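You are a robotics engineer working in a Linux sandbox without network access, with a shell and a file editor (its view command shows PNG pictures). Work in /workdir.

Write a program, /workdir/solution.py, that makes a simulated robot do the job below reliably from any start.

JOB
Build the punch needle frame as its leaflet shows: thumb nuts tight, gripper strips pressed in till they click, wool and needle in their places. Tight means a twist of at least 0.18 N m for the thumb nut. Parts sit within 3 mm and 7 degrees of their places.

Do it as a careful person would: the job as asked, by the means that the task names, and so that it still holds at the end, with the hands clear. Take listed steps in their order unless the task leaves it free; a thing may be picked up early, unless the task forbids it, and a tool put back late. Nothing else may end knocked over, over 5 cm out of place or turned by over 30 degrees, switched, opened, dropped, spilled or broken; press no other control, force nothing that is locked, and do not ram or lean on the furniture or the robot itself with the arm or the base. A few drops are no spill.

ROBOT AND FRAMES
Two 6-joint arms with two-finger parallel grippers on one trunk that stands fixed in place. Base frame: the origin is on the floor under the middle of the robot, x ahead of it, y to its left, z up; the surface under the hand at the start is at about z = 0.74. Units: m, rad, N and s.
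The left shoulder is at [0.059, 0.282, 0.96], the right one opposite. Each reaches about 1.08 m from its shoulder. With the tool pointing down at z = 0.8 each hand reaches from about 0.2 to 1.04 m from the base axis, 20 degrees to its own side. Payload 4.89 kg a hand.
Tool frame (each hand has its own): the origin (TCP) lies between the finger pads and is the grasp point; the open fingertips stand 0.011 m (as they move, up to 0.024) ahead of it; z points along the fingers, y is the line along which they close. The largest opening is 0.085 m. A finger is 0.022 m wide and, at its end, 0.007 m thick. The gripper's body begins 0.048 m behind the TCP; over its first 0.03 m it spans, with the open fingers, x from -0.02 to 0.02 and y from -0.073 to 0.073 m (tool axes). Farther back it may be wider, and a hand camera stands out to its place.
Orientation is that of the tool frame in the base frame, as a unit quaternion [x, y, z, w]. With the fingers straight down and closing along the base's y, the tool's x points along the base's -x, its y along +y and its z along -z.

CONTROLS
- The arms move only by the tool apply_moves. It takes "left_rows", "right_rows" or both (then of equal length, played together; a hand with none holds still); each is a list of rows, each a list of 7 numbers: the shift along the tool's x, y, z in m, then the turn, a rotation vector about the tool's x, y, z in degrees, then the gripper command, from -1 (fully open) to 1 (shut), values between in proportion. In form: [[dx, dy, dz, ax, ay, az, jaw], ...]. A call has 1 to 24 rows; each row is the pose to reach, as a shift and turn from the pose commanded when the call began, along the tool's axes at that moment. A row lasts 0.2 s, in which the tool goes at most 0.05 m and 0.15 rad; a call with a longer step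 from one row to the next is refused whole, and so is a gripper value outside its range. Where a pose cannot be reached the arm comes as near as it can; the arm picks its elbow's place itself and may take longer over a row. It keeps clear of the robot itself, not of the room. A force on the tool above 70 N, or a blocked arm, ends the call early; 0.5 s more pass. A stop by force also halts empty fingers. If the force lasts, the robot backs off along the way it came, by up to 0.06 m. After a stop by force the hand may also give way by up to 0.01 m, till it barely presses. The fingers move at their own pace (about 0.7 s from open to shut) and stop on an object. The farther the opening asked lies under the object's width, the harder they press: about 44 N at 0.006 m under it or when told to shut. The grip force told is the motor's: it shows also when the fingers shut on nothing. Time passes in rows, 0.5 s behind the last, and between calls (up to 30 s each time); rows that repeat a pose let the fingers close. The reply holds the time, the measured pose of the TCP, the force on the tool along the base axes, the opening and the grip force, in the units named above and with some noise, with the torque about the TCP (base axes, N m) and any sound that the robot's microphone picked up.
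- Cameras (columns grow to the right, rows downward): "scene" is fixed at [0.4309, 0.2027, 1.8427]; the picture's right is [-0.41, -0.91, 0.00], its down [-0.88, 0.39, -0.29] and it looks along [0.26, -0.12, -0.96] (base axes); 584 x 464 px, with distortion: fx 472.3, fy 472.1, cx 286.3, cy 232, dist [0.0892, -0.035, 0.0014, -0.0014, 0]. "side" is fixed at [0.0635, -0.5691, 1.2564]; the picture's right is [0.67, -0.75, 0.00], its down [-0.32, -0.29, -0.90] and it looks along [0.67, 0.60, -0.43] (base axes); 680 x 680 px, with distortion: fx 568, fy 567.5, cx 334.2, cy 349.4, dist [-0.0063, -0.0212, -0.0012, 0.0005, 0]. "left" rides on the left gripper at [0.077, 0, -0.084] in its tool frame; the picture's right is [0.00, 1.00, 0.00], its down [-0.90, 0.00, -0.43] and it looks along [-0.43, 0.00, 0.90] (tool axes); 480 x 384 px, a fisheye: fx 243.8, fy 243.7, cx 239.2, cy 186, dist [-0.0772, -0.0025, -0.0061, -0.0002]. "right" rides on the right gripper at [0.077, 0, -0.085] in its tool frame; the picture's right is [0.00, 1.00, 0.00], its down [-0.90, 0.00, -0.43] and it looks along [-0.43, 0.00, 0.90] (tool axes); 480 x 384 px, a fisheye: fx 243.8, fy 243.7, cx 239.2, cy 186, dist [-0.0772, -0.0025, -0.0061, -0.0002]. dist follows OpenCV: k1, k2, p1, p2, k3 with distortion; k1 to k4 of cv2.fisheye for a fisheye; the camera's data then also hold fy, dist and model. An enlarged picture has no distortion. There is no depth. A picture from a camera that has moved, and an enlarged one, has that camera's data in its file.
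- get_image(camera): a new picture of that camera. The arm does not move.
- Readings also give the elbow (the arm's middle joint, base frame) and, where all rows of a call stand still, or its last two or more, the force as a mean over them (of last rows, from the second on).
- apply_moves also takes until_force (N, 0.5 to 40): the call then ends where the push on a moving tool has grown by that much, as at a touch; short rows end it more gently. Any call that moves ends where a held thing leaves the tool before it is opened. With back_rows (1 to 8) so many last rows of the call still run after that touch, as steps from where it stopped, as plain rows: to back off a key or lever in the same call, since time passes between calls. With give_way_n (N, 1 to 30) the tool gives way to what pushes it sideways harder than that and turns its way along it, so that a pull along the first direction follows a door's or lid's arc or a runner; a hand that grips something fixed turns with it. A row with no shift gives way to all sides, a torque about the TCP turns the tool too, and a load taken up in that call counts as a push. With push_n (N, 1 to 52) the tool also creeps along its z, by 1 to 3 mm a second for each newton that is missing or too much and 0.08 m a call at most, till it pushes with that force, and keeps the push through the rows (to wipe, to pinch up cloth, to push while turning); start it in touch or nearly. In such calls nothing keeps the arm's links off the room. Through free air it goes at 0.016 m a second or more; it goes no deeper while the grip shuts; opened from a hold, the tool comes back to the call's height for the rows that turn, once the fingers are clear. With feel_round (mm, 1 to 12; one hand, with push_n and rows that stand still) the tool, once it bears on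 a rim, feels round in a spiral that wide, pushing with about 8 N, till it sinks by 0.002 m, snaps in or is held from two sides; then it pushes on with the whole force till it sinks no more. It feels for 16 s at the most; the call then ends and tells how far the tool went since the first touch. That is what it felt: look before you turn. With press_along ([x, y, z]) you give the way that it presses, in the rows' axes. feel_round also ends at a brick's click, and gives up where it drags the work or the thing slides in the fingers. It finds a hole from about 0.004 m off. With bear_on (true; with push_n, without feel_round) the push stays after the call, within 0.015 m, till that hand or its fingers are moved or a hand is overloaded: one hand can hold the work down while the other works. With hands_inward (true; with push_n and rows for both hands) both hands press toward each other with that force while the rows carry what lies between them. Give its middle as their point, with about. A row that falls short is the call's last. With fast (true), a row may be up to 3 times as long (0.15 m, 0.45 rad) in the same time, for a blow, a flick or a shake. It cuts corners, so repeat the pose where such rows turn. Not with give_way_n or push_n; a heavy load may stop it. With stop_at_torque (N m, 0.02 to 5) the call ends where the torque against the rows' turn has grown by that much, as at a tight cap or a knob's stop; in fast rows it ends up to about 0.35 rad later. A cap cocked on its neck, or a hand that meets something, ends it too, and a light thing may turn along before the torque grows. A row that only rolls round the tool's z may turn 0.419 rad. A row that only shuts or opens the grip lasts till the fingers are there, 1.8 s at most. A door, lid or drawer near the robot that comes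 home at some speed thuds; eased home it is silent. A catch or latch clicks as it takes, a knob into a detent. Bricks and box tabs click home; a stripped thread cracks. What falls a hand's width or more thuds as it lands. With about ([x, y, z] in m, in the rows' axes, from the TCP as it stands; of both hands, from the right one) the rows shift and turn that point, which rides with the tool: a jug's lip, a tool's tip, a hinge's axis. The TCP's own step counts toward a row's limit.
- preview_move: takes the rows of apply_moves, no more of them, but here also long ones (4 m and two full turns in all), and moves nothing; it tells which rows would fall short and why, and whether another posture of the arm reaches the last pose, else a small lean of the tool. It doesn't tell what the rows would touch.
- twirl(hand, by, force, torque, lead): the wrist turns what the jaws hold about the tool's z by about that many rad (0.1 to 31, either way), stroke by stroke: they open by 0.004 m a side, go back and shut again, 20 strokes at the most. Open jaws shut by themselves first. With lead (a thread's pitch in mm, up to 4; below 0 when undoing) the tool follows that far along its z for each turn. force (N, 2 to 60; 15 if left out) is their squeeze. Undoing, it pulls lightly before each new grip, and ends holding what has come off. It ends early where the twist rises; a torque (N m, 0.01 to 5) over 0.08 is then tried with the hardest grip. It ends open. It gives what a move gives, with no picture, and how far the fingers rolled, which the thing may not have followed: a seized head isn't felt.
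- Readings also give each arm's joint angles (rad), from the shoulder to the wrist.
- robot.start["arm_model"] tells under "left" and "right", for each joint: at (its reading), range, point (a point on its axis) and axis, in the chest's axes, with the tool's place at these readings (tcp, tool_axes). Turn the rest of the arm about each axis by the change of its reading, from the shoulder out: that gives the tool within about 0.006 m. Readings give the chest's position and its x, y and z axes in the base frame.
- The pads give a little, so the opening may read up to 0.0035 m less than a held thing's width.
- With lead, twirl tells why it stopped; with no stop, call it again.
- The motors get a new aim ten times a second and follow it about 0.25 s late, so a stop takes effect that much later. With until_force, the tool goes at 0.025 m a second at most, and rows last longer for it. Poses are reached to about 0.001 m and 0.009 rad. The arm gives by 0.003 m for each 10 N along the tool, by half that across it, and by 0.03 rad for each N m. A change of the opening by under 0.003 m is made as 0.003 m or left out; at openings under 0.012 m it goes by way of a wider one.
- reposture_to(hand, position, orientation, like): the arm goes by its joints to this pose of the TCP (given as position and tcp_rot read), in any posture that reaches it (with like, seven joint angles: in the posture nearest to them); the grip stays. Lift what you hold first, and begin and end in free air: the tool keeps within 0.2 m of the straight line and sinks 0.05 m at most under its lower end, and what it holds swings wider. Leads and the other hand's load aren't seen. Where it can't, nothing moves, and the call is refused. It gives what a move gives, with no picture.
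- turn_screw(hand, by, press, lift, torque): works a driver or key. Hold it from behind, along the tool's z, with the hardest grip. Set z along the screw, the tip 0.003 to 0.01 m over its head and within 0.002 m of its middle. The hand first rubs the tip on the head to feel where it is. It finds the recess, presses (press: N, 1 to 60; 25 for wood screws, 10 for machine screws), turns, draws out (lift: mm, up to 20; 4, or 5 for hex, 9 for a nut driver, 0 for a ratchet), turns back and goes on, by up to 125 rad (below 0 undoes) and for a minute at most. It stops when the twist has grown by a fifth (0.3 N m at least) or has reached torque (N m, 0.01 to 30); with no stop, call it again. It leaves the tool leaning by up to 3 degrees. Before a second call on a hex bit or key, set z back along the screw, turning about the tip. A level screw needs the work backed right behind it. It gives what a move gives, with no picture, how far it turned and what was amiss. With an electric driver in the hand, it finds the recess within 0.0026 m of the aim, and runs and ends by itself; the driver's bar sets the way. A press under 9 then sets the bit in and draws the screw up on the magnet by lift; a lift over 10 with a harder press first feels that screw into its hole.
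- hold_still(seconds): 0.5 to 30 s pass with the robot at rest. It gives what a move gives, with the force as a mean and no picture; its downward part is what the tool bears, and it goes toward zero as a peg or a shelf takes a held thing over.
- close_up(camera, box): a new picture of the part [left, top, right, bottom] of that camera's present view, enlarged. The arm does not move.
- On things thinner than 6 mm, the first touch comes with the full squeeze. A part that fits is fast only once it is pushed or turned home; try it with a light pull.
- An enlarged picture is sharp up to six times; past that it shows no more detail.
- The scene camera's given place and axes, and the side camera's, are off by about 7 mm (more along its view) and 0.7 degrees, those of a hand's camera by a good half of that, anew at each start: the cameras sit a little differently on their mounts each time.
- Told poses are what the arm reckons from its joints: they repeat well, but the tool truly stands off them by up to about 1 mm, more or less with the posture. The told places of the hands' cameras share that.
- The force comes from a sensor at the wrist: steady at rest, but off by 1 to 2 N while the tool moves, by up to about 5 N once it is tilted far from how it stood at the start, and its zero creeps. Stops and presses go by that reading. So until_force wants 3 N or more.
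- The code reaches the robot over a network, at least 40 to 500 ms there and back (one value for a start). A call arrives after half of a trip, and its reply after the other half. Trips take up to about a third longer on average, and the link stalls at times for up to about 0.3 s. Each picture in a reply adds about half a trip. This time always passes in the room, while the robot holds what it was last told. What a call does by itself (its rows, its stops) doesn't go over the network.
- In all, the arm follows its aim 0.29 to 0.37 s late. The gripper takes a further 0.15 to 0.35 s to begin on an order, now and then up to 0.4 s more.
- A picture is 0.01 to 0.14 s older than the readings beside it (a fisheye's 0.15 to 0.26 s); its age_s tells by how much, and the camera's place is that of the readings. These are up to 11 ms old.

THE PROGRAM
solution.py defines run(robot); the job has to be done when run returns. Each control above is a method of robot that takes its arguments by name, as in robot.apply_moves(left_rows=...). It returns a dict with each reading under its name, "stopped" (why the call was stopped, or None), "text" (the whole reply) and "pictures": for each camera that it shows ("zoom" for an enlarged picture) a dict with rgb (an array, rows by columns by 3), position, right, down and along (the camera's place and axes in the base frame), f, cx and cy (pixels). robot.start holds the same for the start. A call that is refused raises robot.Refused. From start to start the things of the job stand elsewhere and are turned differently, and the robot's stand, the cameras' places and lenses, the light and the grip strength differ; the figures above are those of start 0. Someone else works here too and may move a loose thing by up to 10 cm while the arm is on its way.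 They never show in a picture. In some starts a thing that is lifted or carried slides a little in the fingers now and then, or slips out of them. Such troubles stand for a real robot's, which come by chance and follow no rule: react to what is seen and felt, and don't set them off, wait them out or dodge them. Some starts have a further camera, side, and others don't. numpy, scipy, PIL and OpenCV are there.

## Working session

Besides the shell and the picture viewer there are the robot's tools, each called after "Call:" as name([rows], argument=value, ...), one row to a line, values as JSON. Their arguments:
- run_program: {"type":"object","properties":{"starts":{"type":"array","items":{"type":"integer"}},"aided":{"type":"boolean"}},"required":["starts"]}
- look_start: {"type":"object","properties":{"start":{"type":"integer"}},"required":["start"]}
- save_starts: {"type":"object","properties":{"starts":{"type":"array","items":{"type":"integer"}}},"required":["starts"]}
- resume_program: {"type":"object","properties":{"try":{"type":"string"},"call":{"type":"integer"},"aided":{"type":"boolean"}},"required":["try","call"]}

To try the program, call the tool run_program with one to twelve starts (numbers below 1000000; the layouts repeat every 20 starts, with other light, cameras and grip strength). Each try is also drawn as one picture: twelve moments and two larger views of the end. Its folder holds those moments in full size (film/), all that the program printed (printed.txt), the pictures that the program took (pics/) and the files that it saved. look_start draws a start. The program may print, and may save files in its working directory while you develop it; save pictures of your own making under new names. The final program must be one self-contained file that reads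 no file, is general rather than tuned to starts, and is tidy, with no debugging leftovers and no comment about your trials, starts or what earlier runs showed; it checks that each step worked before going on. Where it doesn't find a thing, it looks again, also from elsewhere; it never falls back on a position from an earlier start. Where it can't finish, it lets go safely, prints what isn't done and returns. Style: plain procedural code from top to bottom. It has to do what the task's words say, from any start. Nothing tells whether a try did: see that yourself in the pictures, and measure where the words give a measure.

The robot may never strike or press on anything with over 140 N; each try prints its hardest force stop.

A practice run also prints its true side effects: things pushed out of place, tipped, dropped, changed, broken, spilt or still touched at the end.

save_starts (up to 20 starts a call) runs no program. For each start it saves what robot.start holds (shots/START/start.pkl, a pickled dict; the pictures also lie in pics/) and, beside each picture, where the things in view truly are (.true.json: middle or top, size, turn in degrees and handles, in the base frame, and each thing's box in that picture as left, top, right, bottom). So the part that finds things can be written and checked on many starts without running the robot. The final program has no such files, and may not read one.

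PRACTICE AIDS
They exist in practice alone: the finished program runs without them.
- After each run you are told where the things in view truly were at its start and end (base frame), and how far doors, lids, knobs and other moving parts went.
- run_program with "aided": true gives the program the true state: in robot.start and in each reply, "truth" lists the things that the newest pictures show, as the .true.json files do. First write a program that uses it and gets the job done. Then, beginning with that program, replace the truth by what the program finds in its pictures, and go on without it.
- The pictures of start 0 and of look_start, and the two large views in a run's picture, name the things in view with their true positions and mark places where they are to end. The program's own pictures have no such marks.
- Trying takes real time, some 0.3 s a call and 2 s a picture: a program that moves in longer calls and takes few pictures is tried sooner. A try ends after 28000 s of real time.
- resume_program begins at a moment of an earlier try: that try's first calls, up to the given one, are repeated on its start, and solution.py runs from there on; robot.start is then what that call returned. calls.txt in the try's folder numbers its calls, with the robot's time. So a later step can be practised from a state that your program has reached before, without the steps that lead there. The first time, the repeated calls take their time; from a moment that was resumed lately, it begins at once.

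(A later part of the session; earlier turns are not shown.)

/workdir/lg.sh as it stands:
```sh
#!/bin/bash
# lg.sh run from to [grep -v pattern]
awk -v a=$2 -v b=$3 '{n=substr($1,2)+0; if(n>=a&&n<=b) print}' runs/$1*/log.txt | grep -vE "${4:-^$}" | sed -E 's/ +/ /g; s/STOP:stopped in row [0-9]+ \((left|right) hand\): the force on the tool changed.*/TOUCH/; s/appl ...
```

```bash
cd /workdir; sed -n 250,660p src/p2_see.py
```

```text
        for tile, yaw in itertools.product(np.unique(tiles), yaws):
            shifts = places[tiles == tile]
            T = flat(0, 0, 0, yaw) @ rest
            local_eye = put(inv(T), eye[:3, 3] - shifts.mean(0))
            skin = kind["skin"][::len(kind["skin"]) // 60 + 1]
            at = where(put(T, skin[~hidden(kind["own"], skin, local_eye, 0.0003)]), shifts)
            colour = np.minimum(read(alike, at).sum(1) / np.maximum(read(free, at).sum(1), 1) / 0.7, 1)
            shifts, colour = shifts[colour > 0.5], colour[colour > 0.5]
            if not len(shifts):
                continue
            edges = outline(kind, local_eye)
            edges = edges[::len(edges) // 70 + 1]
            at = where(put(T, edges[:, :3]), shifts)
            ahead = where(put(T, edges[:, :3] + 1e-3 * edges[:, 3:]), shifts[:1])
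            direction = np.rint(np.arctan2(at[0][:1] - ahead[0], ahead[1] - at[1][:1]) * 8 / np.pi) % 8
            shown = read(free, at)
            edge = (read(clear, (at[0], at[1] + direction * len(free))) * shown).sum(1)
            scores = colour * edge / np.maximum(shown.sum(1), 0.8 * len(edges))
            found += [(scores[i], k, shifted(T, shifts[i])) for i in np.argsort(-scores)[:40] if scores[i] > 0.25]
    best, tried, sides = [], [], []
    for score, k, T in sorted(found, key=lambda entry: -entry[0]):
        wanted = len(best) < 10 or sides.count(k) < 2
        if wanted and all(norm((T - S)[:3, 3]) > 4 * step or (T * S)[:3, :3].sum() < 2.7 for S in tried):
            tried.append(T)
            if all(sunk_in(dict(kind=kind, pose=T), other) < 0.35 for other in named(*HOLDS)):
                best.append((score, T))
                sides.append(k)
    return best


def upset_guesses(picture, name, around, radius):
    """The guesses for an upset thing, also as it would come to rest along the same line of sight."""
    kind, eye = KINDS[name], eye_of(picture)[:3, 3]
    for score, T in guesses(picture, name, around, radius, True):
        if kind["size"] > 0.15 and abs(T[2, 0]) > 0.3:
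            upper = kind["balls"][put(T, kind["hull"])[:, 2] > put(T, kind["middle"])[2]]
            if clearance(obstacles(), T, upper, 0.015) < 0.015:
                yield score, T
            continue
        rested, middle = come_to_rest(kind, T), put(T, kind["middle"])
        lift = (put(rested, kind["middle"]) - middle)[2]
        if lift > -0.015:
            yield score, T
        if abs(lift) > 0.002:
            nearer = (eye - middle) * lift / (eye - middle)[2]
            yield score, come_to_rest(kind, shifted(T, nearer * [1, 1, 0]))
            yield score, shifted(rested, nearer * [1, 1, 0])


# Leeways: how far a pose is likely to be off, as three shifts and three turns.
LEVEL = (0.01, 0.01, 0.001, 0.002, 0.002, 0.1)
UNSURE = (0.01, 0.01, 0.008, 0.015, 0.015, 0.1)
CLOSE = (0.002, 0.002, 0.001, 0.002, 0.002, 0.02)
SWAYING = (0.002, 0.002, 0.0001, 0.001, 0.001, 0.001)
# Stages of a fit (bar, leeway, scatter, tries): flat or anyhow on the table; unmoved, slid or swung in the fingers.
LYING = [(0, (0.004, 0.004, 0.001, 0.002, 0.002, 0.04), (0.004, 0.004, 0.001, 0, 0, 0.04), 6),
         (CLEAR, (0.005, 0.005, 0.005, 0.04, 0.04, 0.05), (0.005, 0.005, 0.005, 0.06, 0.06, 0.06), 16)]
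HELD = [(0, (0.001, 0.0005, 0.0003, 0.002, 0.003, 0.004), (0, 0, 0, 0, 0, 0), 1),
        (CLEAR, (0.003, 0.001, 0.001, 0.004, 0.03, 0.01), (0.007, 0, 0.007, 0, 0.15, 0), 36),
        (GOOD, (0.003, 0.001, 0.003, 0.004, 0.1, 0.01), (0.007, 0, 0.007, 0, 0.9, 0), 50)]


def lies_low(kind, T):
    """Whether a thing lies flat on the table or a floor."""
    return np.abs(T[2, :3]).max() > 0.9999 and put(T, kind["hull"])[:, 2].min() < floor_at(T[None, :3, 3])[0] + 0.002


def spot(views, name, upset=False, leeway=LEVEL):
    """Adds and returns the clearest such thing, not known yet, in the views (picture, point, radius); or None."""
    kind, trials, finds = KINDS[name], [], []
    reach, scatter = np.clip(kind["size"] / 60, 0.002, 0.005), max(0.003, kind["size"] / 30)
    for picture, around, radius in views:
        for rough, T in (upset_guesses if upset else guesses)(picture, name, around, radius):
            trial, raised = dict(name=name, kind=kind, pose=T), upset and not lies_low(kind, T)
            score = refit([picture], trial, UNSURE if raised else leeway, reach)
            if score > (0.3 if raised else GOOD) and has_room(trial):
                trials.append((score + 2 * rough, rough, picture, trial, raised))
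    for _, rough, picture, trial, raised in sorted(trials, key=lambda entry: -entry[0])[:5 if upset else 1]:
        spread = (scatter, scatter, 0.005 * raised, 0, 0, 0.01)
        score = settle([picture], trial, UNSURE if raised else leeway, spread, 30, enough=0.9)
        if score > GOOD and has_room(trial):
            finds.append((score + rough - 0.03 * raised, trial["pose"]))
    return add(name, max(finds, key=lambda pair: pair[0])[1]) if finds else None


def relocate(picture, fixture):
    """Finds a fixture again that may have been moved; it keeps its pose unless it clearly was."""
    before, trials = fixture["pose"], []
    for _, T in [(1, before)] + guesses(picture, fixture["name"], before[:3, 3], 0.13):
        T = flat(*T[:2, 3], before[2, 3], turn_of(T)[2])
        fixture["pose"] = min((T, T @ flat(0, 0, 0, np.pi)), key=lambda T: apart(T, before)[1])
        trials.append((refit([picture], fixture, LEVEL, 0.005) + 0.03 * (not trials), fixture["pose"]))
    fixture["pose"] = max(trials, key=lambda pair: pair[0])[1]
    score = settle([picture], fixture, LEVEL, (0.01, 0.01, 0, 0, 0, 0.01), 30, enough=0.9)
    off, askew = apart(fixture["pose"], before)
    move(fixture, fixture["pose"] if score > GOOD and (off > 0.003 or askew > 0.015) else before)


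def viewpoint(hand, point, distance, like):
    """A tool pose, as like the given one as reach and room allow, whose camera looks at the point."""
    poses, costs = [], []
    for lean, yaw in itertools.product(LEANS, np.arange(-5, 7) * np.pi / 6):
        T = pose(turn=lean) @ flat(0, 0, 0, yaw) @ pose(turn=turn_of(like))
        poses.append(shifted(T, point - put(T, LENS[:3, 3] + distance * SIGHT)))
        costs.append(norm(lean) + 0.3 * abs(yaw))
    spare, _, _, joints = posture(hand, np.array(poses))
    packed, balls = obstacles(), hand_balls(hand)
    usable = (spare > 0.01) & (arm_clearance(packed, joints) > 0.02)
    for k in np.argsort(costs):
        if usable[k] and poses[k][2, 2] < -0.5 and clearance(packed, poses[k], balls, 0.02) >= 0.02:
            return poses[k]
    raise Setback(f"the {hand} hand cannot look there")


def look(hand, point, distance, radius, like=DOWN):
    """Goes to look at what lies within radius of a point."""
    travel(hand, viewpoint(hand, point, distance, like))
    return snap(hand, point + radius * np.array([[1, 0, 0], [-1, 0, 0], [0, 1, 0], [0, -1, 0]]), 0)


def calibrate(hand, base):
    """Finds how the camera truly sits on the hand, and the wood's colour, from views of the base."""
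    pictures, sightings = [], []
    views = (0, 0, 0, 0.4), (1.4, 0.3, 0.04, 0.3), (0, -0.3, 0, 0.27), (-1.4, 0, -0.04, 0.3)
    for yaw, lean, aside, distance in views:
        point = put(base["pose"], (aside, 0, 0))
        like = flat(0, 0, 0, yaw) @ DOWN @ pose(turn=(0, lean, 0))
        picture = look(hand, point, distance, 0.2, like)
        before = base["pose"]
        forget(base)
        seen = spot([(picture, before[:3, 3], 0.025)], "base", leeway=UNSURE)
        things[:] = [t for t in things if t["name"] != "base"] + [base]
        if seen:
            pictures.append(picture)
            sightings.append(inv(eye_of(picture)) @ seen["pose"])
    if len(pictures) < 3:
        raise Setback("the base does not show where it was")
    corners = shell(base["kind"]["solids"][0], 1.0)
    leeway = np.array([0.02, 0.02, 0.001, 1e-4, 1e-4, 0.1] + [0.004] * 3 + [0.008] * 3)

    def seen_as(x):
        return [inv(p["told"] @ pose(x[6:9], x[9:])) @ base["pose"] @ pose(x[:3], x[3:6]) for p in pictures]

    def misfit(x):
        errors = [pixels(p, put(T, corners)) - pixels(p, put(S, corners))
                  for p, T, S in zip(pictures, seen_as(x), sightings)]
        return np.r_[np.ravel(errors) / 3, x / leeway]

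    rough = least_squares(misfit, np.zeros(12), x_scale=leeway, loss="soft_l1").x
    x = rough + align([(picture, base) for picture in pictures], lambda x: seen_as(rough + x), leeway, 0.004)
    base["pose"], mount[hand] = base["pose"] @ pose(x[:3], x[3:6]), pose(x[6:9], x[9:])
    if min(quality(picture, [base]) for picture in pictures) < GOOD:
        raise Setback("the views of the base do not agree")
    board = grid(np.linspace(-0.12, 0.1, 20), np.linspace(-0.06, 0.06, 20), [0])
    at = pixels(pictures[0], put(inv(eye_of(pictures[0])) @ base["pose"], board))
    wood[hand] = np.median(tints(sample(pictures[0]["smooth"], at)[0]), 0)


def find_pins(pictures, strip):
    """Rolls a strip's pose to the side on which the pictures show its rows of pins."""
    kind, T = strip["kind"], strip["pose"]
    along = np.arange(0.005 - kind["size"] / 2, kind["size"] / 2 - 0.005, 0.0005)
    rolls = [turned(T, T[:3, 0] * k * np.pi / 2, middle_of(strip)) for k in range(4)]
    ripples = []
    for roll in rolls:
        ripple = 0
        for picture, row in itertools.product(pictures, (-0.0035, 0, 0.0035)):
            seen_as, strongest = inv(eye_of(picture)) @ roll, 0
            for aside, height in itertools.product((-0.0007, 0, 0.0007), (0.0145, 0.0153)):
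                line = grid(along, [row + aside], [height])
                shows = unhidden(picture, screens(picture, strip), seen_as, line)
                shows &= ~hidden(kind["own"], line, inv(seen_as)[:3, 3], 0)
                if shows.sum() > 60:
                    grey = sample(picture["rgb"], pixels(picture, put(seen_as, line[shows])))[0].mean(1)
                    steps = np.clip(np.diff(grey), -60, 60)
                    strongest = max(strongest, abs((steps * np.exp(2j * np.pi * along[shows][1:] / 0.004)).mean()))
            ripple += strongest
        ripples.append(ripple)
    if max(ripples) < 2:
        ripples = [-roll[2, 2] for roll in rolls]
    strip["pose"] = rolls[int(np.argmax(ripples))]


def nearer_hand(point):
    return "left" if point[1] > 0.05 else "right"


def picture_of(hand, thing, margin=0.02):
    return snap(hand, put(thing["pose"], thing["kind"]["hull"]), margin)


def two_views(hand, thing, margin):
    """Pictures of a thing from aslant and from above."""
    yaw, pictures = np.arcsin(length_of(thing)[1]), []
    for lean in ((0.4 * HANDS[hand], 0, 0), (0, 0, 0)):
        like = flat(0, 0, 0, yaw) @ DOWN @ pose(turn=lean)
        travel(hand, viewpoint(hand, middle_of(thing), 0.19 + 0.35 * thing["kind"]["size"], like))
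        pictures.append(picture_of(hand, thing, margin))
    return pictures


def measure(pictures, thing, stages=LYING, frame=None):
    """Fits a thing in stages that give it more and more freedom, and returns the quality of the fit. A stage is
    run only if the quality so far is under its bar, and counts only if it does clearly better."""
    start, score = thing["pose"], -1
    for bar, leeway, scatter, tries in stages:
        if score < bar:
            kept, thing["pose"] = thing["pose"], thing["pose"] if score > GOOD else start
            freer = settle(pictures, thing, leeway, scatter, tries, frame)
            thing["pose"], score = (thing["pose"], freer) if freer > score + 0.06 else (kept, score)
    return score


def share_shown(picture, thing):
    """How much of a thing's outline a picture would show."""
    seen_as = inv(eye_of(picture)) @ thing["pose"]
    edges = outline(thing["kind"], inv(seen_as)[:3, 3])
    return unhidden(picture, screens(picture, thing), seen_as, edges[:, :3]).mean()


def scan_along(picture, thing, pads):
    """The pose that fits best of those that a held thing comes to by sliding along its length."""
    start, size, trials = thing["pose"], thing["kind"]["size"], []
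    for shift in np.arange(-size / 3, size / 3, 0.005):
        thing["pose"] = shifted(start, shift * start[:3, 2 if thing["kind"]["folds"] > 2 else 0])
        trials.append((refit([picture], thing, HELD[1][1], 0.003, pads), thing["pose"]))
    return max(trials, key=lambda pair: pair[0])[1]


def reconsider(pictures, thing, score):
    """Tries whether a thing lies upside down or, if its fit is not clear, otherwise than was thought."""
    rivals = [turned(thing["pose"], np.pi * thing["pose"][:3, 0], middle_of(thing))] * (thing["name"] == "nut")
    forget(thing)
    if score < CLEAR:
        rivals += [T for _, T in upset_guesses(pictures[-1], thing["name"], middle_of(thing), 0.04)]
    trials = [dict(thing, pose=T) for T in rivals]
    trials = [(refit(pictures, trial, UNSURE, 0.004), trial) for trial in trials]
    things.append(thing)
    for better, trial in sorted(trials, key=lambda pair: -pair[0]):
        before, thing["pose"] = thing["pose"], trial["pose"]
        if better > max(score + 0.03, GOOD) and has_room(thing):
            return measure(pictures, thing)
        thing["pose"] = before
    return score


def examine(thing):
    """Measures a loose thing from two sides; forgets it, and returns None, if the pictures do not bear it out."""
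    for _ in range(2):
        expected = middle_of(thing)
        try:
            pictures = two_views(nearer_hand(expected), thing, 0.03)
        except Setback:
            return forget(thing)
        score = reconsider(pictures, thing, measure(pictures, thing))
        if score < GOOD or norm(middle_of(thing) - expected) < 0.012:
            break
    if "strip" in thing["name"]:
        find_pins(pictures, thing)
        score = measure(pictures, thing)
    if score < GOOD:
        return forget(thing)
    thing["quality"] = score
    level(thing)
    return thing


def level(thing):
    """Takes a thing that lies nearly flat, and nearly on a floor or in its socket, to do so exactly."""
    T, middle = thing["pose"], middle_of(thing)
    axis = np.abs(T[2, :3]).argmax()
    lean = np.cross(T[:3, axis] * np.sign(T[2, axis]), UP)
    if norm(lean) < 0.05 and norm(lean) * thing["kind"]["size"] < 0.004:
        thing["pose"] = turned(T, lean, middle)
        sockets = [(rack["pose"] @ socket)[:3, 3] for rack in named("rack")
                   for name, socket in SOCKETS if name == thing["name"]]
        support = max([*floor_at(middle[None])] + [z for *xy, z in sockets if norm(middle[:2] - xy) < 0.01])
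        gap = put(thing["pose"], thing["kind"]["hull"])[:, 2].min() - support
        thing["pose"] = shifted(thing["pose"], -gap * UP * (abs(gap) < 0.0035))


def overview():
    """The fixed camera's picture of the table, with both hands out of the way."""
    for hand in HANDS:
        with suppress(Setback):
            park(hand)
    height, width = link["cameras"]["scene"]["rgb"].shape[:2]
    shot = call("close_up", camera="scene", box=[0, 0, width, height])["pictures"]["zoom"]
    return dict(shot, smooth=cv2.GaussianBlur(np.float32(shot["rgb"]), (0, 0), 1))


def changes():
    """The likeliest places where something has turned up on the table since the overview that was kept."""
    before, now = link["overview"], overview()
    differs = np.uint8(norm(now["smooth"] - before["smooth"], axis=2) > 15)
    count, blots, _, centres = cv2.connectedComponentsWithStats(cv2.dilate(differs, np.ones((5, 5))))
    detail = [norm(np.gradient(shot["smooth"], axis=(0, 1)), axis=(0, 3)) for shot in (before, now)]
    gained = np.bincount(blots.ravel(), (detail[1] - detail[0]).ravel())
    rays = np.c_[(centres - [now["cx"], now["cy"]]) / now["f"], np.ones(count)]
    rays = rays @ [now["right"], now["down"], now["along"]]
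    points = now["position"] + rays / rays[:, 2:] * (TABLE + 0.02 - now["position"][2])
    on_table = (np.abs(points - named("base")[0]["pose"][:3, 3])[:, :2] < (0.33, 0.75)).all(1)
    on_table &= ~hidden(pack(hand_bodies("left") + hand_bodies("right")), points, now["position"], -0.02)
    return [points[k] for k in np.argsort(-gained) if k > 0 and gained[k] > 150 and on_table[k]][:3]


def hunt(name, hint, everywhere):
    """Searches for such a thing from two sides: where something has turned up, then near the hint or all over
    the table. A find that is not clear counts only if no better one is made. None if there is none."""
    centre, size, finds = named("base")[0]["pose"][:3, 3], KINDS[name]["size"], []
    signs = sorted(changes(), key=lambda sign: norm(sign - hint))
    points = grid(centre[0] + np.array([-0.24, 0.02]), centre[1] + np.arange(-2, 3) * 0.27, [TABLE])
    points = [np.r_[hint[:2], TABLE], *points[np.argsort(norm(points - hint, axis=1))][:None if everywhere else 2]]
    narrow = 0.05 + size / 3
    for places, distance, radius in ((signs, 0.27 + size / 2, narrow), (points, 0.38, 0.19)):
        for yaw, point in itertools.product((0, 1.5), places):
            with suppress(Setback):
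                picture = look(nearer_hand(point), point, distance, 0.55 * distance, flat(0, 0, 0, yaw) @ DOWN)
                thing = spot([(picture, point, radius)], name, upset=True)
                if thing and examine(thing):
                    forget(thing)
                    backed = any(norm((middle_of(thing) - sign)[:2]) < narrow for sign in signs)
                    merit = thing["quality"] + 0.2 * backed
                    finds += [dict(thing, merit=merit, stray=merit < 0.85)] * has_room(thing)
            if finds and finds[-1]["quality"] > CLEAR:
                break
        if any(thing["merit"] > CLEAR for thing in finds):
            break
    things.extend(sorted(finds, key=lambda thing: thing["merit"])[-1:])
    return things[-1] if finds else None


def lean_leaflet(foot, width):
    """Takes the leaflet to lean back from that pose on the table."""
    furniture["leaflet"] = box(width, 200, 0, 320, y=100)[None], foot @ pose(turn=(-0.47, 0, 0))


def find_leaflet(base):
    """Finds the leaflet's foot behind the base, as the clearest step from mat to paper that is of its length."""
    point, feet = put(base["pose"], (0, 0.17, -0.024)), []
    picture = look(nearer_hand(point), point, 0.45, 0.3)
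    across_foot = grid(np.arange(-32, 33) / 100, (-0.003, 0.003), [0])
    for y, yaw in grid(np.arange(0.13, 0.24, 0.002), np.arange(-0.2, 0.2, 0.01)):
        foot = base["pose"] @ flat(0, y, -0.024, yaw)
        grey = sample(picture["smooth"], pixels(picture, put(inv(eye_of(picture)) @ foot, across_foot)))[0].mean(1)
        steps = np.convolve(np.clip(grey[1::2] - grey[::2], 0, 50), np.ones(42) / 42, "valid")
        feet.append((steps.max(), foot @ flat((steps.argmax() - 11.5) / 100, -0.007, 0)))
    step, foot = max(feet, key=lambda pair: pair[0])
    if step > 30:
        lean_leaflet(foot, 480)


def find_base():
    """Finds the base and sets up both hand cameras on it."""
    for x, y, yaw in ((0.72, 0.1, 0), (0.62, -0.15, 0), (0.62, 0.35, 0), (0.72, 0.1, 1.5), (0.55, 0.1, -1.5)):
        point = np.array([x, y, TABLE])
        picture = look(nearer_hand(point), point, 0.5, 0.3, flat(0, 0, 0, yaw) @ DOWN)
        base = spot([(picture, point, 0.2)], "base", leeway=UNSURE)
        if base:
            base["pose"] = flat(*base["pose"][:2, 3], TABLE + 0.024, turn_of(base["pose"])[2])
            lean_leaflet(base["pose"] @ flat(0, 0.13, -0.024), 560)
            try:
                for hand in HANDS:
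                    calibrate(hand, base)
                return base
            except Setback:
                forget(base)
                del furniture["leaflet"]
    raise Setback("the base was not found")


def check_trays():
    """Looks whether a tray has been moved; what is in it has then moved with it."""
    for holder in named("wide tray", "narrow tray"):
        before = holder["pose"]
        contents = [t for t in named("rack", *HOLDS) if not t["hand"] and is_over(holder, middle_of(t))]
        with suppress(Setback):
            relocate(look(nearer_hand(before[:3, 3]), before[:3, 3], 0.45, 0.28), holder)
        for thing in contents:
            thing["pose"] = holder["pose"] @ inv(before) @ thing["pose"]


def survey(base):
    """Finds the trays around the base, and the parts in and near them."""
    views, racks = [], []
    for hand, x, y, name in (("right", -0.06, -0.33, "wide tray"), ("right", -0.2, 0, "narrow tray"),
                             ("left", -0.05, 0.36, "wide tray")):
        point = np.r_[base["pose"][:2, 3] + [x, y], TABLE]
        for yaw in (0, 1.5):
            views.append((look(hand, point, 0.45, 0.26, flat(0, 0, 0, yaw) @ DOWN), point, 0.3))
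            holder = spot([(views[-1][0], point, 0.14)], name)
            if holder:
                holder["pose"] = flat(*holder["pose"][:2, 3], TABLE, turn_of(holder["pose"])[2])
                break
    for holder, (picture, _, _), yaw in itertools.product(named("wide tray"), views, (0, np.pi)):
        T = holder["pose"] @ flat(0, 0, 0, yaw)
        trials = [dict(name=name, kind=KINDS[name], pose=T @ socket) for name, socket in SOCKETS]
        racks.append((np.mean([refit([picture], trial, CLOSE, 0.002) for trial in trials]), T))
    if racks and max(score for score, _ in racks) > 0.3:
        T = max(racks, key=lambda pair: pair[0])[1]
        for name, socket in [("rack", np.eye(4))] + SOCKETS:
            add(name, T @ socket)
    for name, count in LOOSE_PARTS.items():
        for _ in range(count):
            spot(views, name, upset="strip" in name)
```

```bash
cd /workdir; cat dev/x_drop.py; W=190 ./lg.sh 033_start141 405 470 | head -90
```

```text
import random
INJ=dict(plan=None,rng=None,last=None)
_carry=carry
def carry(thing,way):
    if INJ['rng'] is None: INJ['rng']=random.Random(int(named('base')[0]['pose'][0,3]*1e7))
    r=INJ['rng']; again=INJ['last']==thing['name']
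    INJ['plan']=(1 if r.random()<0.3 else 2, r.random()) if r.random()<(0.1 if again else PDROP) else None
    INJ['last']=None
    try: return _carry(thing,way)
    finally: INJ['plan']=None
_call2=call
def call(control,**a):
    h='left' if 'left_rows' in a else 'right'; load=held_by(h)
    if control=='apply_moves' and INJ['plan'] and load and len(a[h+'_rows'])>3:
        k,u=INJ['plan']; INJ['plan']=(k-1,u) if k>1 else None
        if k==1:
            R=a[h+'_rows']; i=len(R)-1 if 'until_force' in a else int(len(R)*(0.15+0.7*u))
            R=[list(r) for r in R[:i+3]]
            while len(R)<i+3: R.append(list(R[-1]))
            for r in R[i:]: r[6]=max(-1,1-2*(load['width']+0.016)/WIDEST)
            a[h+'_rows']=R[-24:] if len(R)>24 and False else R[:24]; INJ['last']=load['name']; log('  INJECT',load['name'],'lift' if 'until_force' in a else 'travel %d'%i)
    return _call2(control,**a)
def tighten(hand,nut): nut['hand']=None
_confirm=confirm
def confirm(hand,thing,felt):
    if thing['name']!='nut': return _confirm(hand,thing,felt)
    print('   nut left',felt,np.array(misplacement(thing,thing['ideal']))*1e3)
PDROP=0.45
[411] fit examine long rail 0.37 d [-0.2 0.3 -0.5] [ 0 0 -1] at [692.5 343.1 774.9] 
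[411] fit examine long rail 0.57 d [ 0.7 -1.8 9.3] [-12 -1 1] at [693.5 341.1 784.7] 
[411] hunted long rail ('0.59 0.79', array([693.3, 341.3, 773.9]), array([ -0., -0., -100.])) 225s
[411] plan long rail left pass cost 2.91 lean 60 open 42 grasp [-56.1 0. -2.2] 22s
[415] fit take_hold long rail 0.59 d [-2.2 4.1 0. ] [0 0 0] at [691.1 345.4 783.9] 
[418] trim [-0.4 -0. -0.1] [ 2.2 0.2 -2.4] -> [-0.3 -0.1 0.2] [ 0.5 -0.8 -0.4]
[419] . left {'until_force': 5.0} p [664.3 394.4 786.4] F [-1.2, -0.1, -0.4] M [-0.11, -0.04, 0.16] w 41.6 g 0 
[420] closed w 29.9 g 29 [-1.6, -0.2, -0.5]
[421] . left {'until_force': 8} p [663.8 393.9 836. ] F [-1.4, -0.2, -1.7] M [-0.09, -0.05, 0.19] w 29.9 g 29 
[422] fit check_grip long rail 0.68 d [-0. 0. -0.] [0 0 0] at [691. 344.8 833.6] 
[422] fit check_grip long rail 0.68 d [-0. 0. -0.] [0 0 0] at [691. 344.8 833.6] 
[422] fit check_grip long rail 0.76 d [-5.1 -0. -2.7] [ 0 -16 -1] at [688.7 348.9 830.6] 
[425] fit check_grip long rail 0.60 d [ 0.1 -0.1 -0. ] [0 0 0] at [604. 51.3 929.7] 
[425] fit scan_along long rail 0.18 d [ 0.3 -0. 0. ] [0 3 0] at [ 583. 75. 1010.2] 
[425] fit scan_along long rail 0.18 d [ 0.3 -0.1 0.1] [0 3 0] at [ 584.1 73.6 1005.6] 
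[425] fit scan_along long rail 0.22 d [ 0.3 -0. 0. ] [0 2 0] at [ 585.4 72.3 1000.9] 
[425] fit scan_along long rail 0.21 d [ 0.5 -0. 0.1] [0 4 0] at [586.6 71. 996.2] 
[425] fit scan_along long rail 0.27 d [ 0.4 -0.1 0. ] [0 3 0] at [587.8 69.6 991.6] 
[425] fit scan_along long rail 0.25 d [ 0.5 -0. 0. ] [ 0 4 -1] at [589. 68.3 986.9] 
[425] fit scan_along long rail 0.22 d [ 0.5 -0.1 0. ] [0 4 0] at [590.2 67. 982.2] 
[425] fit scan_along long rail 0.29 d [ 0.6 -0.1 0. ] [0 5 0] at [591.5 65.7 977.5] 
[425] fit scan_along long rail 0.30 d [ 0.5 -0.1 0. ] [ 0 4 -1] at [592.7 64.4 972.9] 
[425] fit scan_along long rail 0.39 d [ 1.2 -0. 0.1] [ 0 11 -1] at [594. 63.4 967.8] 
[425] fit scan_along long rail 0.40 d [ 0.4 -0.1 -0. ] [0 3 0] at [595. 61.6 963.6] 
[425] fit scan_along long rail 0.25 d [ 0.6 -0.1 -0. ] [ 0 5 -1] at [596.3 60.4 958.9] 
[425] fit scan_along long rail 0.30 d [ 0.8 -0.1 -0. ] [ 0 7 -1] at [597.5 59.2 954.1] 
[425] fit scan_along long rail 0.34 d [ 1. -0.1 -0. ] [ 0 9 -1] at [598.8 58. 949.3] 
[425] fit scan_along long rail 0.37 d [ 0.1 -0.1 -0. ] [ 0 -1 -1] at [599.8 55.9 945.2] 
[425] fit scan_along long rail 0.34 d [ 1.5 -0.1 -0.1] [ 0 13 -1] at [601.3 55.6 939.8] 
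[425] fit scan_along long rail 0.46 d [ 1.1 -0.1 -0.1] [ 0 10 -1] at [602.4 54. 935.3] 
[425] fit scan_along long rail 0.56 d [ 0.7 -0.1 -0.1] [ 0 4 -1] at [603.5 52.3 930.9] 
[425] fit scan_along long rail 0.53 d [ 0.4 -0.1 -0.1] [ 0 1 -1] at [604.7 50.7 926.4] 
[425] fit scan_along long rail 0.46 d [ 0.9 -0.1 -0.1] [ 0 5 -1] at [606. 49.8 921.5] 
[425] fit scan_along long rail 0.47 d [ 0.3 -0.1 -0. ] [ 0 0 -1] at [607.1 47.9 917.1] 
[425] fit scan_along long rail 0.41 d [ 0.5 -0.1 -0.1] [ 0 2 -1] at [608.3 46.8 912.3] 
[425] fit scan_along long rail 0.39 d [-0.2 -0.1 0.1] [ 0 -4 -1] at [609.5 44.8 908. ] 
[425] fit scan_along long rail 0.46 d [ 1.1 -0.1 -0.2] [ 0 7 -1] at [610.8 44.6 902.8] 
[425] fit scan_along long rail 0.47 d [ 0.3 -0.2 -0. ] [ 0 0 -1] at [611.9 42.5 898.4] 
[425] fit scan_along long rail 0.37 d [ 1.1 -0.1 -0.2] [ 0 5 -1] at [613.3 41.8 893.4] 
[425] fit scan_along long rail 0.42 d [ 0.3 -0.2 -0. ] [ 0 0 -1] at [614.4 39.8 889.1] 
[425] fit scan_along long rail 0.39 d [ 0.3 -0.2 -0.1] [ 0 2 -1] at [615.6 38.6 884.6] 
[425] fit scan_along long rail 0.36 d [-0.3 -0.2 0.1] [ 0 -5 -1] at [616.7 36.6 880. ] 
[425] fit scan_along long rail 0.31 d [ 0.6 -0.2 0.1] [ 0 -2 -1] at [618. 35.8 874.8] 
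[425] fit scan_along long rail 0.26 d [ 0.3 -0.2 -0.1] [ 0 0 -1] at [619.2 34.4 870.5] 
[425] fit scan_along long rail 0.18 d [ 0.7 -0.2 -0.1] [ 0 2 -1] at [620.4 33.4 865.7] 
[425] fit scan_along long rail 0.18 d [ 0.8 -0.2 -0.2] [ 0 3 -1] at [621.7 32.2 861. ] 
[425] fit scan_along long rail 0.18 d [ 0.8 -0.2 -0.2] [ 0 3 -1] at [622.9 30.8 856.3] 
[425] fit scan_along long rail 0.20 d [ 0.9 -0.2 -0.2] [ 0 3 -1] at [624.1 29.5 851.6] 
[425] fit check_grip long rail 0.60 d [ 0.1 -0.1 -0. ] [0 0 0] at [604. 51.3 929.7] 
[425] fit check_grip long rail 0.59 d [ 1.6 -0.1 -0.1] [ 1 -21 -2] at [604.1 52.5 928.5] 
[425] fit check_grip long rail 0.56 d [ 0.1 -0. -0. ] [0 0 0] at [603.5 52.4 930.8] 
[425] fit check_grip long rail 0.59 d [ 0.9 -0. 0.9] [ 0 -17 -1] at [603.9 52.3 929.5] 
[429] trim [-0.5 0.4 -0.2] [-0.8 1.4 -1.7] -> [ 0.3 -0.4 0.3] [ 1.3 0.6 -3.3]
[430] . right {'until_force': 5.0} p [600.5 30.3 943.7] F [1.2, 1.3, -2.4] M [0.1, 0.06, 0.13] w 42.1 g 0 
[431] closed w 29.9 g 29 [0.7, 0.5, -2.7]
[435] fit check_grip long rail 0.15 d [ 0. -0.3 0. ] [ 0 0 -1] at [603.7 51.4 929.3] 
[435] fit scan_along long rail 0.23 d [3. 0.7 1.9] [ 0 -20 3] at [ 583.4 78.2 1010.9] 
[435] fit scan_along long rail 0.20 d [3.3 0.7 1.6] [ 0 -17 3] at [ 584.5 76.9 1006.6] 
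[435] fit scan_along long rail 0.15 d [2.1 0.6 1.9] [ 0 -24 4] at [ 586. 74.9 1000.8] 
[435] fit scan_along long rail 0.20 d [1.2 0.6 2. ] [ 0 -29 4] at [587.3 72.9 995.4] 
[435] fit scan_along long rail 0.23 d [2.2 0.6 1.7] [ 0 -24 4] at [588.3 72.1 991.7] 
[435] fit scan_along long rail 0.21 d [3.1 0.6 1.3] [ 0 -17 3] at [589.3 71.1 988. ] 
[435] fit scan_along long rail 0.18 d [2.1 0.6 1.4] [ 0 -22 4] at [590.6 69.1 982.5] 
[435] fit scan_along long rail 0.17 d [2.1 0.6 1.4] [ 0 -23 3] at [591.8 67.7 977.9] 
[435] fit scan_along long rail 0.16 d [2. 0.6 1.3] [ 0 -23 3] at [593. 66.2 973.2] 
[435] fit scan_along long rail 0.18 d [1.7 0.5 1.2] [ 0 -23 3] at [594.2 64.6 968.4] 
[435] fit scan_along long rail 0.15 d [2. 0.5 1.1] [ 0 -23 3] at [595.3 63.4 964. ] 
[435] fit scan_along long rail 0.18 d [0.9 0.5 1.2] [ 0 -26 4] at [596.7 61.3 958.5] 
[435] fit scan_along long rail 0.15 d [-0.5 -0.2 0.1] [ 0 1 -1] at [597.2 58.3 953.7] 
[435] fit scan_along long rail 0.17 d [-0.2 -0.3 0. ] [ 0 4 -1] at [598.3 57.1 949.3] 
[435] fit scan_along long rail 0.12 d [-0.3 -0.2 0.1] [0 0 0] at [599.6 55.8 944.5] 
[435] fit scan_along long rail 0.13 d [-0.3 -0.2 0.2] [ 0 -6 0] at [600.8 54.4 939.7] 
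[435] fit scan_along long rail 0.12 d [ 0.1 -0.3 0. ] [ 0 8 -1] at [601.8 53.3 935.6] 
[435] fit scan_along long rail 0.14 d [-0.4 -0.3 0. ] [ 0 -1 1] at [603.1 51.6 930.5] 
[435] fit scan_along long rail 0.16 d [ 0.1 -0.2 0.1] [ 0 -1 2] at [604.3 50.6 926.1] 
[435] fit scan_along long rail 0.20 d [ 0.1 -0.3 0. ] [0 7 0] at [605.4 49.2 921.5] 
[435] fit scan_along long rail 0.17 d [-0.6 -0.4 0.2] [ 0 18 -3] at [606.6 47.6 916.3] 
[435] fit scan_along long rail 0.21 d [ 1.6 -0.2 0.2] [ 0 25 -5] at [607.6 47.8 913.3] 
[435] fit scan_along long rail 0.20 d [ 0.6 -0.3 0.4] [ 0 24 -4] at [608.9 45.9 907.8] 
[435] fit scan_along long rail 0.17 d [-0.1 -0.4 0.2] [0 8 1] at [610.2 43.9 902.7] 
[435] fit scan_along long rail 0.17 d [ 1.5 -0.2 0.2] [0 8 1] at [611.3 43.6 899.1] 
[435] fit scan_along long rail 0.16 d [ 0.1 -0.3 0.6] [ 0 19 -1] at [612.7 41.6 893.3] 
[435] fit scan_along long rail 0.19 d [ 0.6 -0.2 0.8] [ 0 22 -1] at [613.9 40.8 888.9] 
[435] fit scan_along long rail 0.22 d [ 1.2 -0.1 1.1] [ 0 25 -2] at [615.2 40.1 884.5] 
[435] fit scan_along long rail 0.23 d [0.6 0. 1.5] [ 0 31 -1] at [616.6 38.6 879.3] 
[435] fit scan_along long rail 0.26 d [1.6 0.1 1.6] [ 0 30 -2] at [617.7 38. 875.2] 
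[435] fit scan_along long rail 0.28 d [2.4 0.2 1.8] [ 0 30 -3] at [618.9 37.4 870.9] 
[435] fit scan_along long rail 0.27 d [2.9 0.3 2.1] [ 0 32 -3] at [620.2 36.6 866.5] 
[435] fit scan_along long rail 0.26 d [2.7 0.3 2.5] [ 0 36 -3] at [621.6 35.4 861.4] 
[435] fit scan_along long rail 0.28 d [2.3 0.3 2.8] [ 0 39 -3] at [622.9 34. 856.3] 
```

```bash
cd /workdir; W=190 ./lg.sh 033_start143 600 660 | head -90; W=190 ./lg.sh 033_start143 215 250 | head -60
```

```text
[603] fit relocate wide tray 0.99 d [0. 0. 0.3] [0 0 0] at [ 598.1 -122.5 740.9] 
[606] fit relocate narrow tray 0.99 d [ 0. -0. -0.] [0 0 0] at [470.1 203.9 740. ] 
[608] fit relocate wide tray 1.00 d [-0. -0. 0.1] [0 0 0] at [626.2 552.5 740.2] 
[608] == 8 short rail
[612] fit examine short rail 0.94 d [ 0.4 -0.1 -0.4] [0 0 0] at [652.1 373.2 755.2] 
[614] trim [ 0.2 0.1 -0.3] [ 0. 2.8 -1.6] -> [ 0.2 0.1 -0.3] [ 0. 2.8 -1.6]
[615] . left {'until_force': 4} p [651.9 386.2 794.2] F [-0.3, -0.3, 0.2] M [0.03, -0.03, 0.0] w 0.0 g 34 TOUCH
[616] . left {'push_n': 7} p [563.5 389.7 794. ] F [2.0, -1.0, 7.0] M [0.02, -0.05, 0.0] w 0.0 g 35 
[618] == 8 short rail
[622] fit examine short rail 0.92 d [ 0.8 -0. -0.5] [ 0 0 -1] at [563. 376.3 754.7] 
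[622] plan short rail right pass cost 1.52 lean 15 open 32 grasp [40.2 19.3 10. ] 6s
[627] fit take_hold short rail 0.57 d [-0.3 0.6 0. ] [0 0 2] at [562.7 376.9 754.8] 
[629] trim [-1.3 0. -0.6] [ 0.5 -1.2 3.3] -> [-0.2 -0.2 -0.2] [ 0.5 -1.2 3.3]
[630] . right {'until_force': 5.0} p [522.8 387.3 774. ] F [0.4, 0.9, 0.0] M [-0.11, 0.06, 0.02] w 31.4 g 0 
[631] closed w 20.0 g 45 [-0.1, 0.5, 0.4]
[632] . right {'until_force': 8} p [523. 387.2 824.4] F [0.3, 0.6, 0.0] M [-0.07, 0.12, 0.0] w 20.0 g 45 
[633] fit check_grip short rail 0.71 d [-0. 0.2 0. ] [0 0 0] at [563.2 377. 805.2] 
[633] fit check_grip short rail 0.71 d [-0. 0.2 0. ] [0 0 0] at [563.2 377. 805.2] 
[633] fit check_grip short rail 0.94 d [-0.1 0.2 -0.1] [ 0 -8 -1] at [563.3 377.2 805.3] 
[633] ! the right hand has no clear way
[633] Setback: the right hand has no clear way.
[634] . right {'until_force': 8} p [522.9 387.3 909.9] F [0.4, 0.7, -0.5] M [-0.07, 0.11, -0.03] w 20.0 g 45 
[639] fit check_base base 0.90 d [-0.1 0.4 0.5] [0 0 0] at [664.4 201.7 764.5] 
[643] fit relocate wide tray 0.98 d [0. 0. 0.3] [0 0 0] at [ 598. -122.3 740.8] 
[647] fit relocate narrow tray 1.00 d [ 0. -0. -0.] [0 0 0] at [470. 203.6 739.9] 
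[649] fit relocate wide tray 1.00 d [-0. -0. 0.] [0 0 0] at [626.4 552.7 740.4] 
[650] ! the right hand has no clear way
[650] ! the short rail cannot be put there as it is held
[650] ! the short rail cannot be put there as it is held
[650] ! the short rail cannot be put there as it is held
[650] ! the short rail cannot be put there as it is held
[650] ! the short rail cannot be put there as it is held
[650] ! the short rail cannot be put there as it is held
[650] ! the short rail cannot be put there as it is held
[650] ! the short rail cannot be put there as it is held
[650] ! the right hand has no clear way
[650] ! the right hand has no clear way
[650] ! the right hand has no clear way
[650] ! the right hand has no clear way
[650] ! the right hand has no clear way
[650] ! the right hand has no clear way
[650] ! the right hand has no clear way
[650] ! the right hand has no clear way
[651] . right {'until_force': 5.0} p [ 380.8 -560.3 806.5] F [-0.3, -0.1, -0.6] M [0.04, -0.01, 0.02] w 20.0 g 45 TOUCH
[652] . right {} p [ 380.8 -560.1 806.6] F [-0.4, 0.5, 0.4] M [-0.05, -0.06, 0.02] w 31.8 g 0 heard: thud
[653] == 8 short rail
[653] hunt short rail [ 415. -559.9 777.8] False
[655] signs []
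[218] fit examine leg 0.17 d [ 4.5 -2.6 -0.6] [ 0 0 -5] at [ 705.9 -106.4 745.5] 
[218] fit examine leg 0.26 d [-1.4 -3.2 5.3] [ 54 81 -92] at [ 695. -103.4 751.6] 
[218] hunted leg ('0.72 0.92', array([ 502.7, -152. , 759. ]), array([-100., 0., -0.])) 279s
[218] plan leg left cost 1.91 lean 60 open 32 grasp [10.8 0. 98.8] 43s
[222] ! the left hand did not get through: it fell short
[222] Setback: the left hand did not get through: it fell short.
[223] . left {'until_force': 8} p [ 387.5 -134.7 910.4] F [-2.0, 1.3, 0.9] M [-0.17, -0.14, -0.21] w 31.4 g 0 
[226] fit check_base base 0.85 d [-0. 0.4 0.4] [0 0 0] at [664.8 202. 764.4] 
[229] fit relocate wide tray 1.00 d [ 0. -0. 0.3] [0 0 0] at [ 597.9 -122.5 741. ] 
[232] fit relocate narrow tray 1.00 d [-0. -0. 0.] [0 0 0] at [469.9 203.1 740.1] 
[234] fit relocate wide tray 1.00 d [-0. -0. 0.2] [0 0 0] at [624.7 523.4 740.6] 
[234] == 3 leg
[239] fit examine leg 0.71 d [ 0.3 0.2 -0.1] [0 0 0] at [ 562.9 -132.2 758.9] 
[239] fit examine leg 0.73 d [ 0.7 0.2 -0.4] [-18 18 4] at [ 563.5 -131.8 757.1] 
[239] plan leg left cost 1.91 lean 60 open 32 grasp [10.8 0. 98.8] 44s
[243] ! the left hand did not get through: it fell short
[243] Setback: the left hand did not get through: it fell short.
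[244] . left {'until_force': 8} p [ 386.4 -134.8 910.2] F [-1.7, 0.5, -0.3] M [-0.03, -0.23, -0.14] w 31.4 g 0 
[247] fit check_base base 0.88 d [-0.3 -0.3 0.5] [0 0 0] at [664.5 201.7 764.5] 
[250] fit relocate wide tray 0.99 d [0. 0. 0.3] [0 0 0] at [ 598.1 -122.4 740.9] 
```

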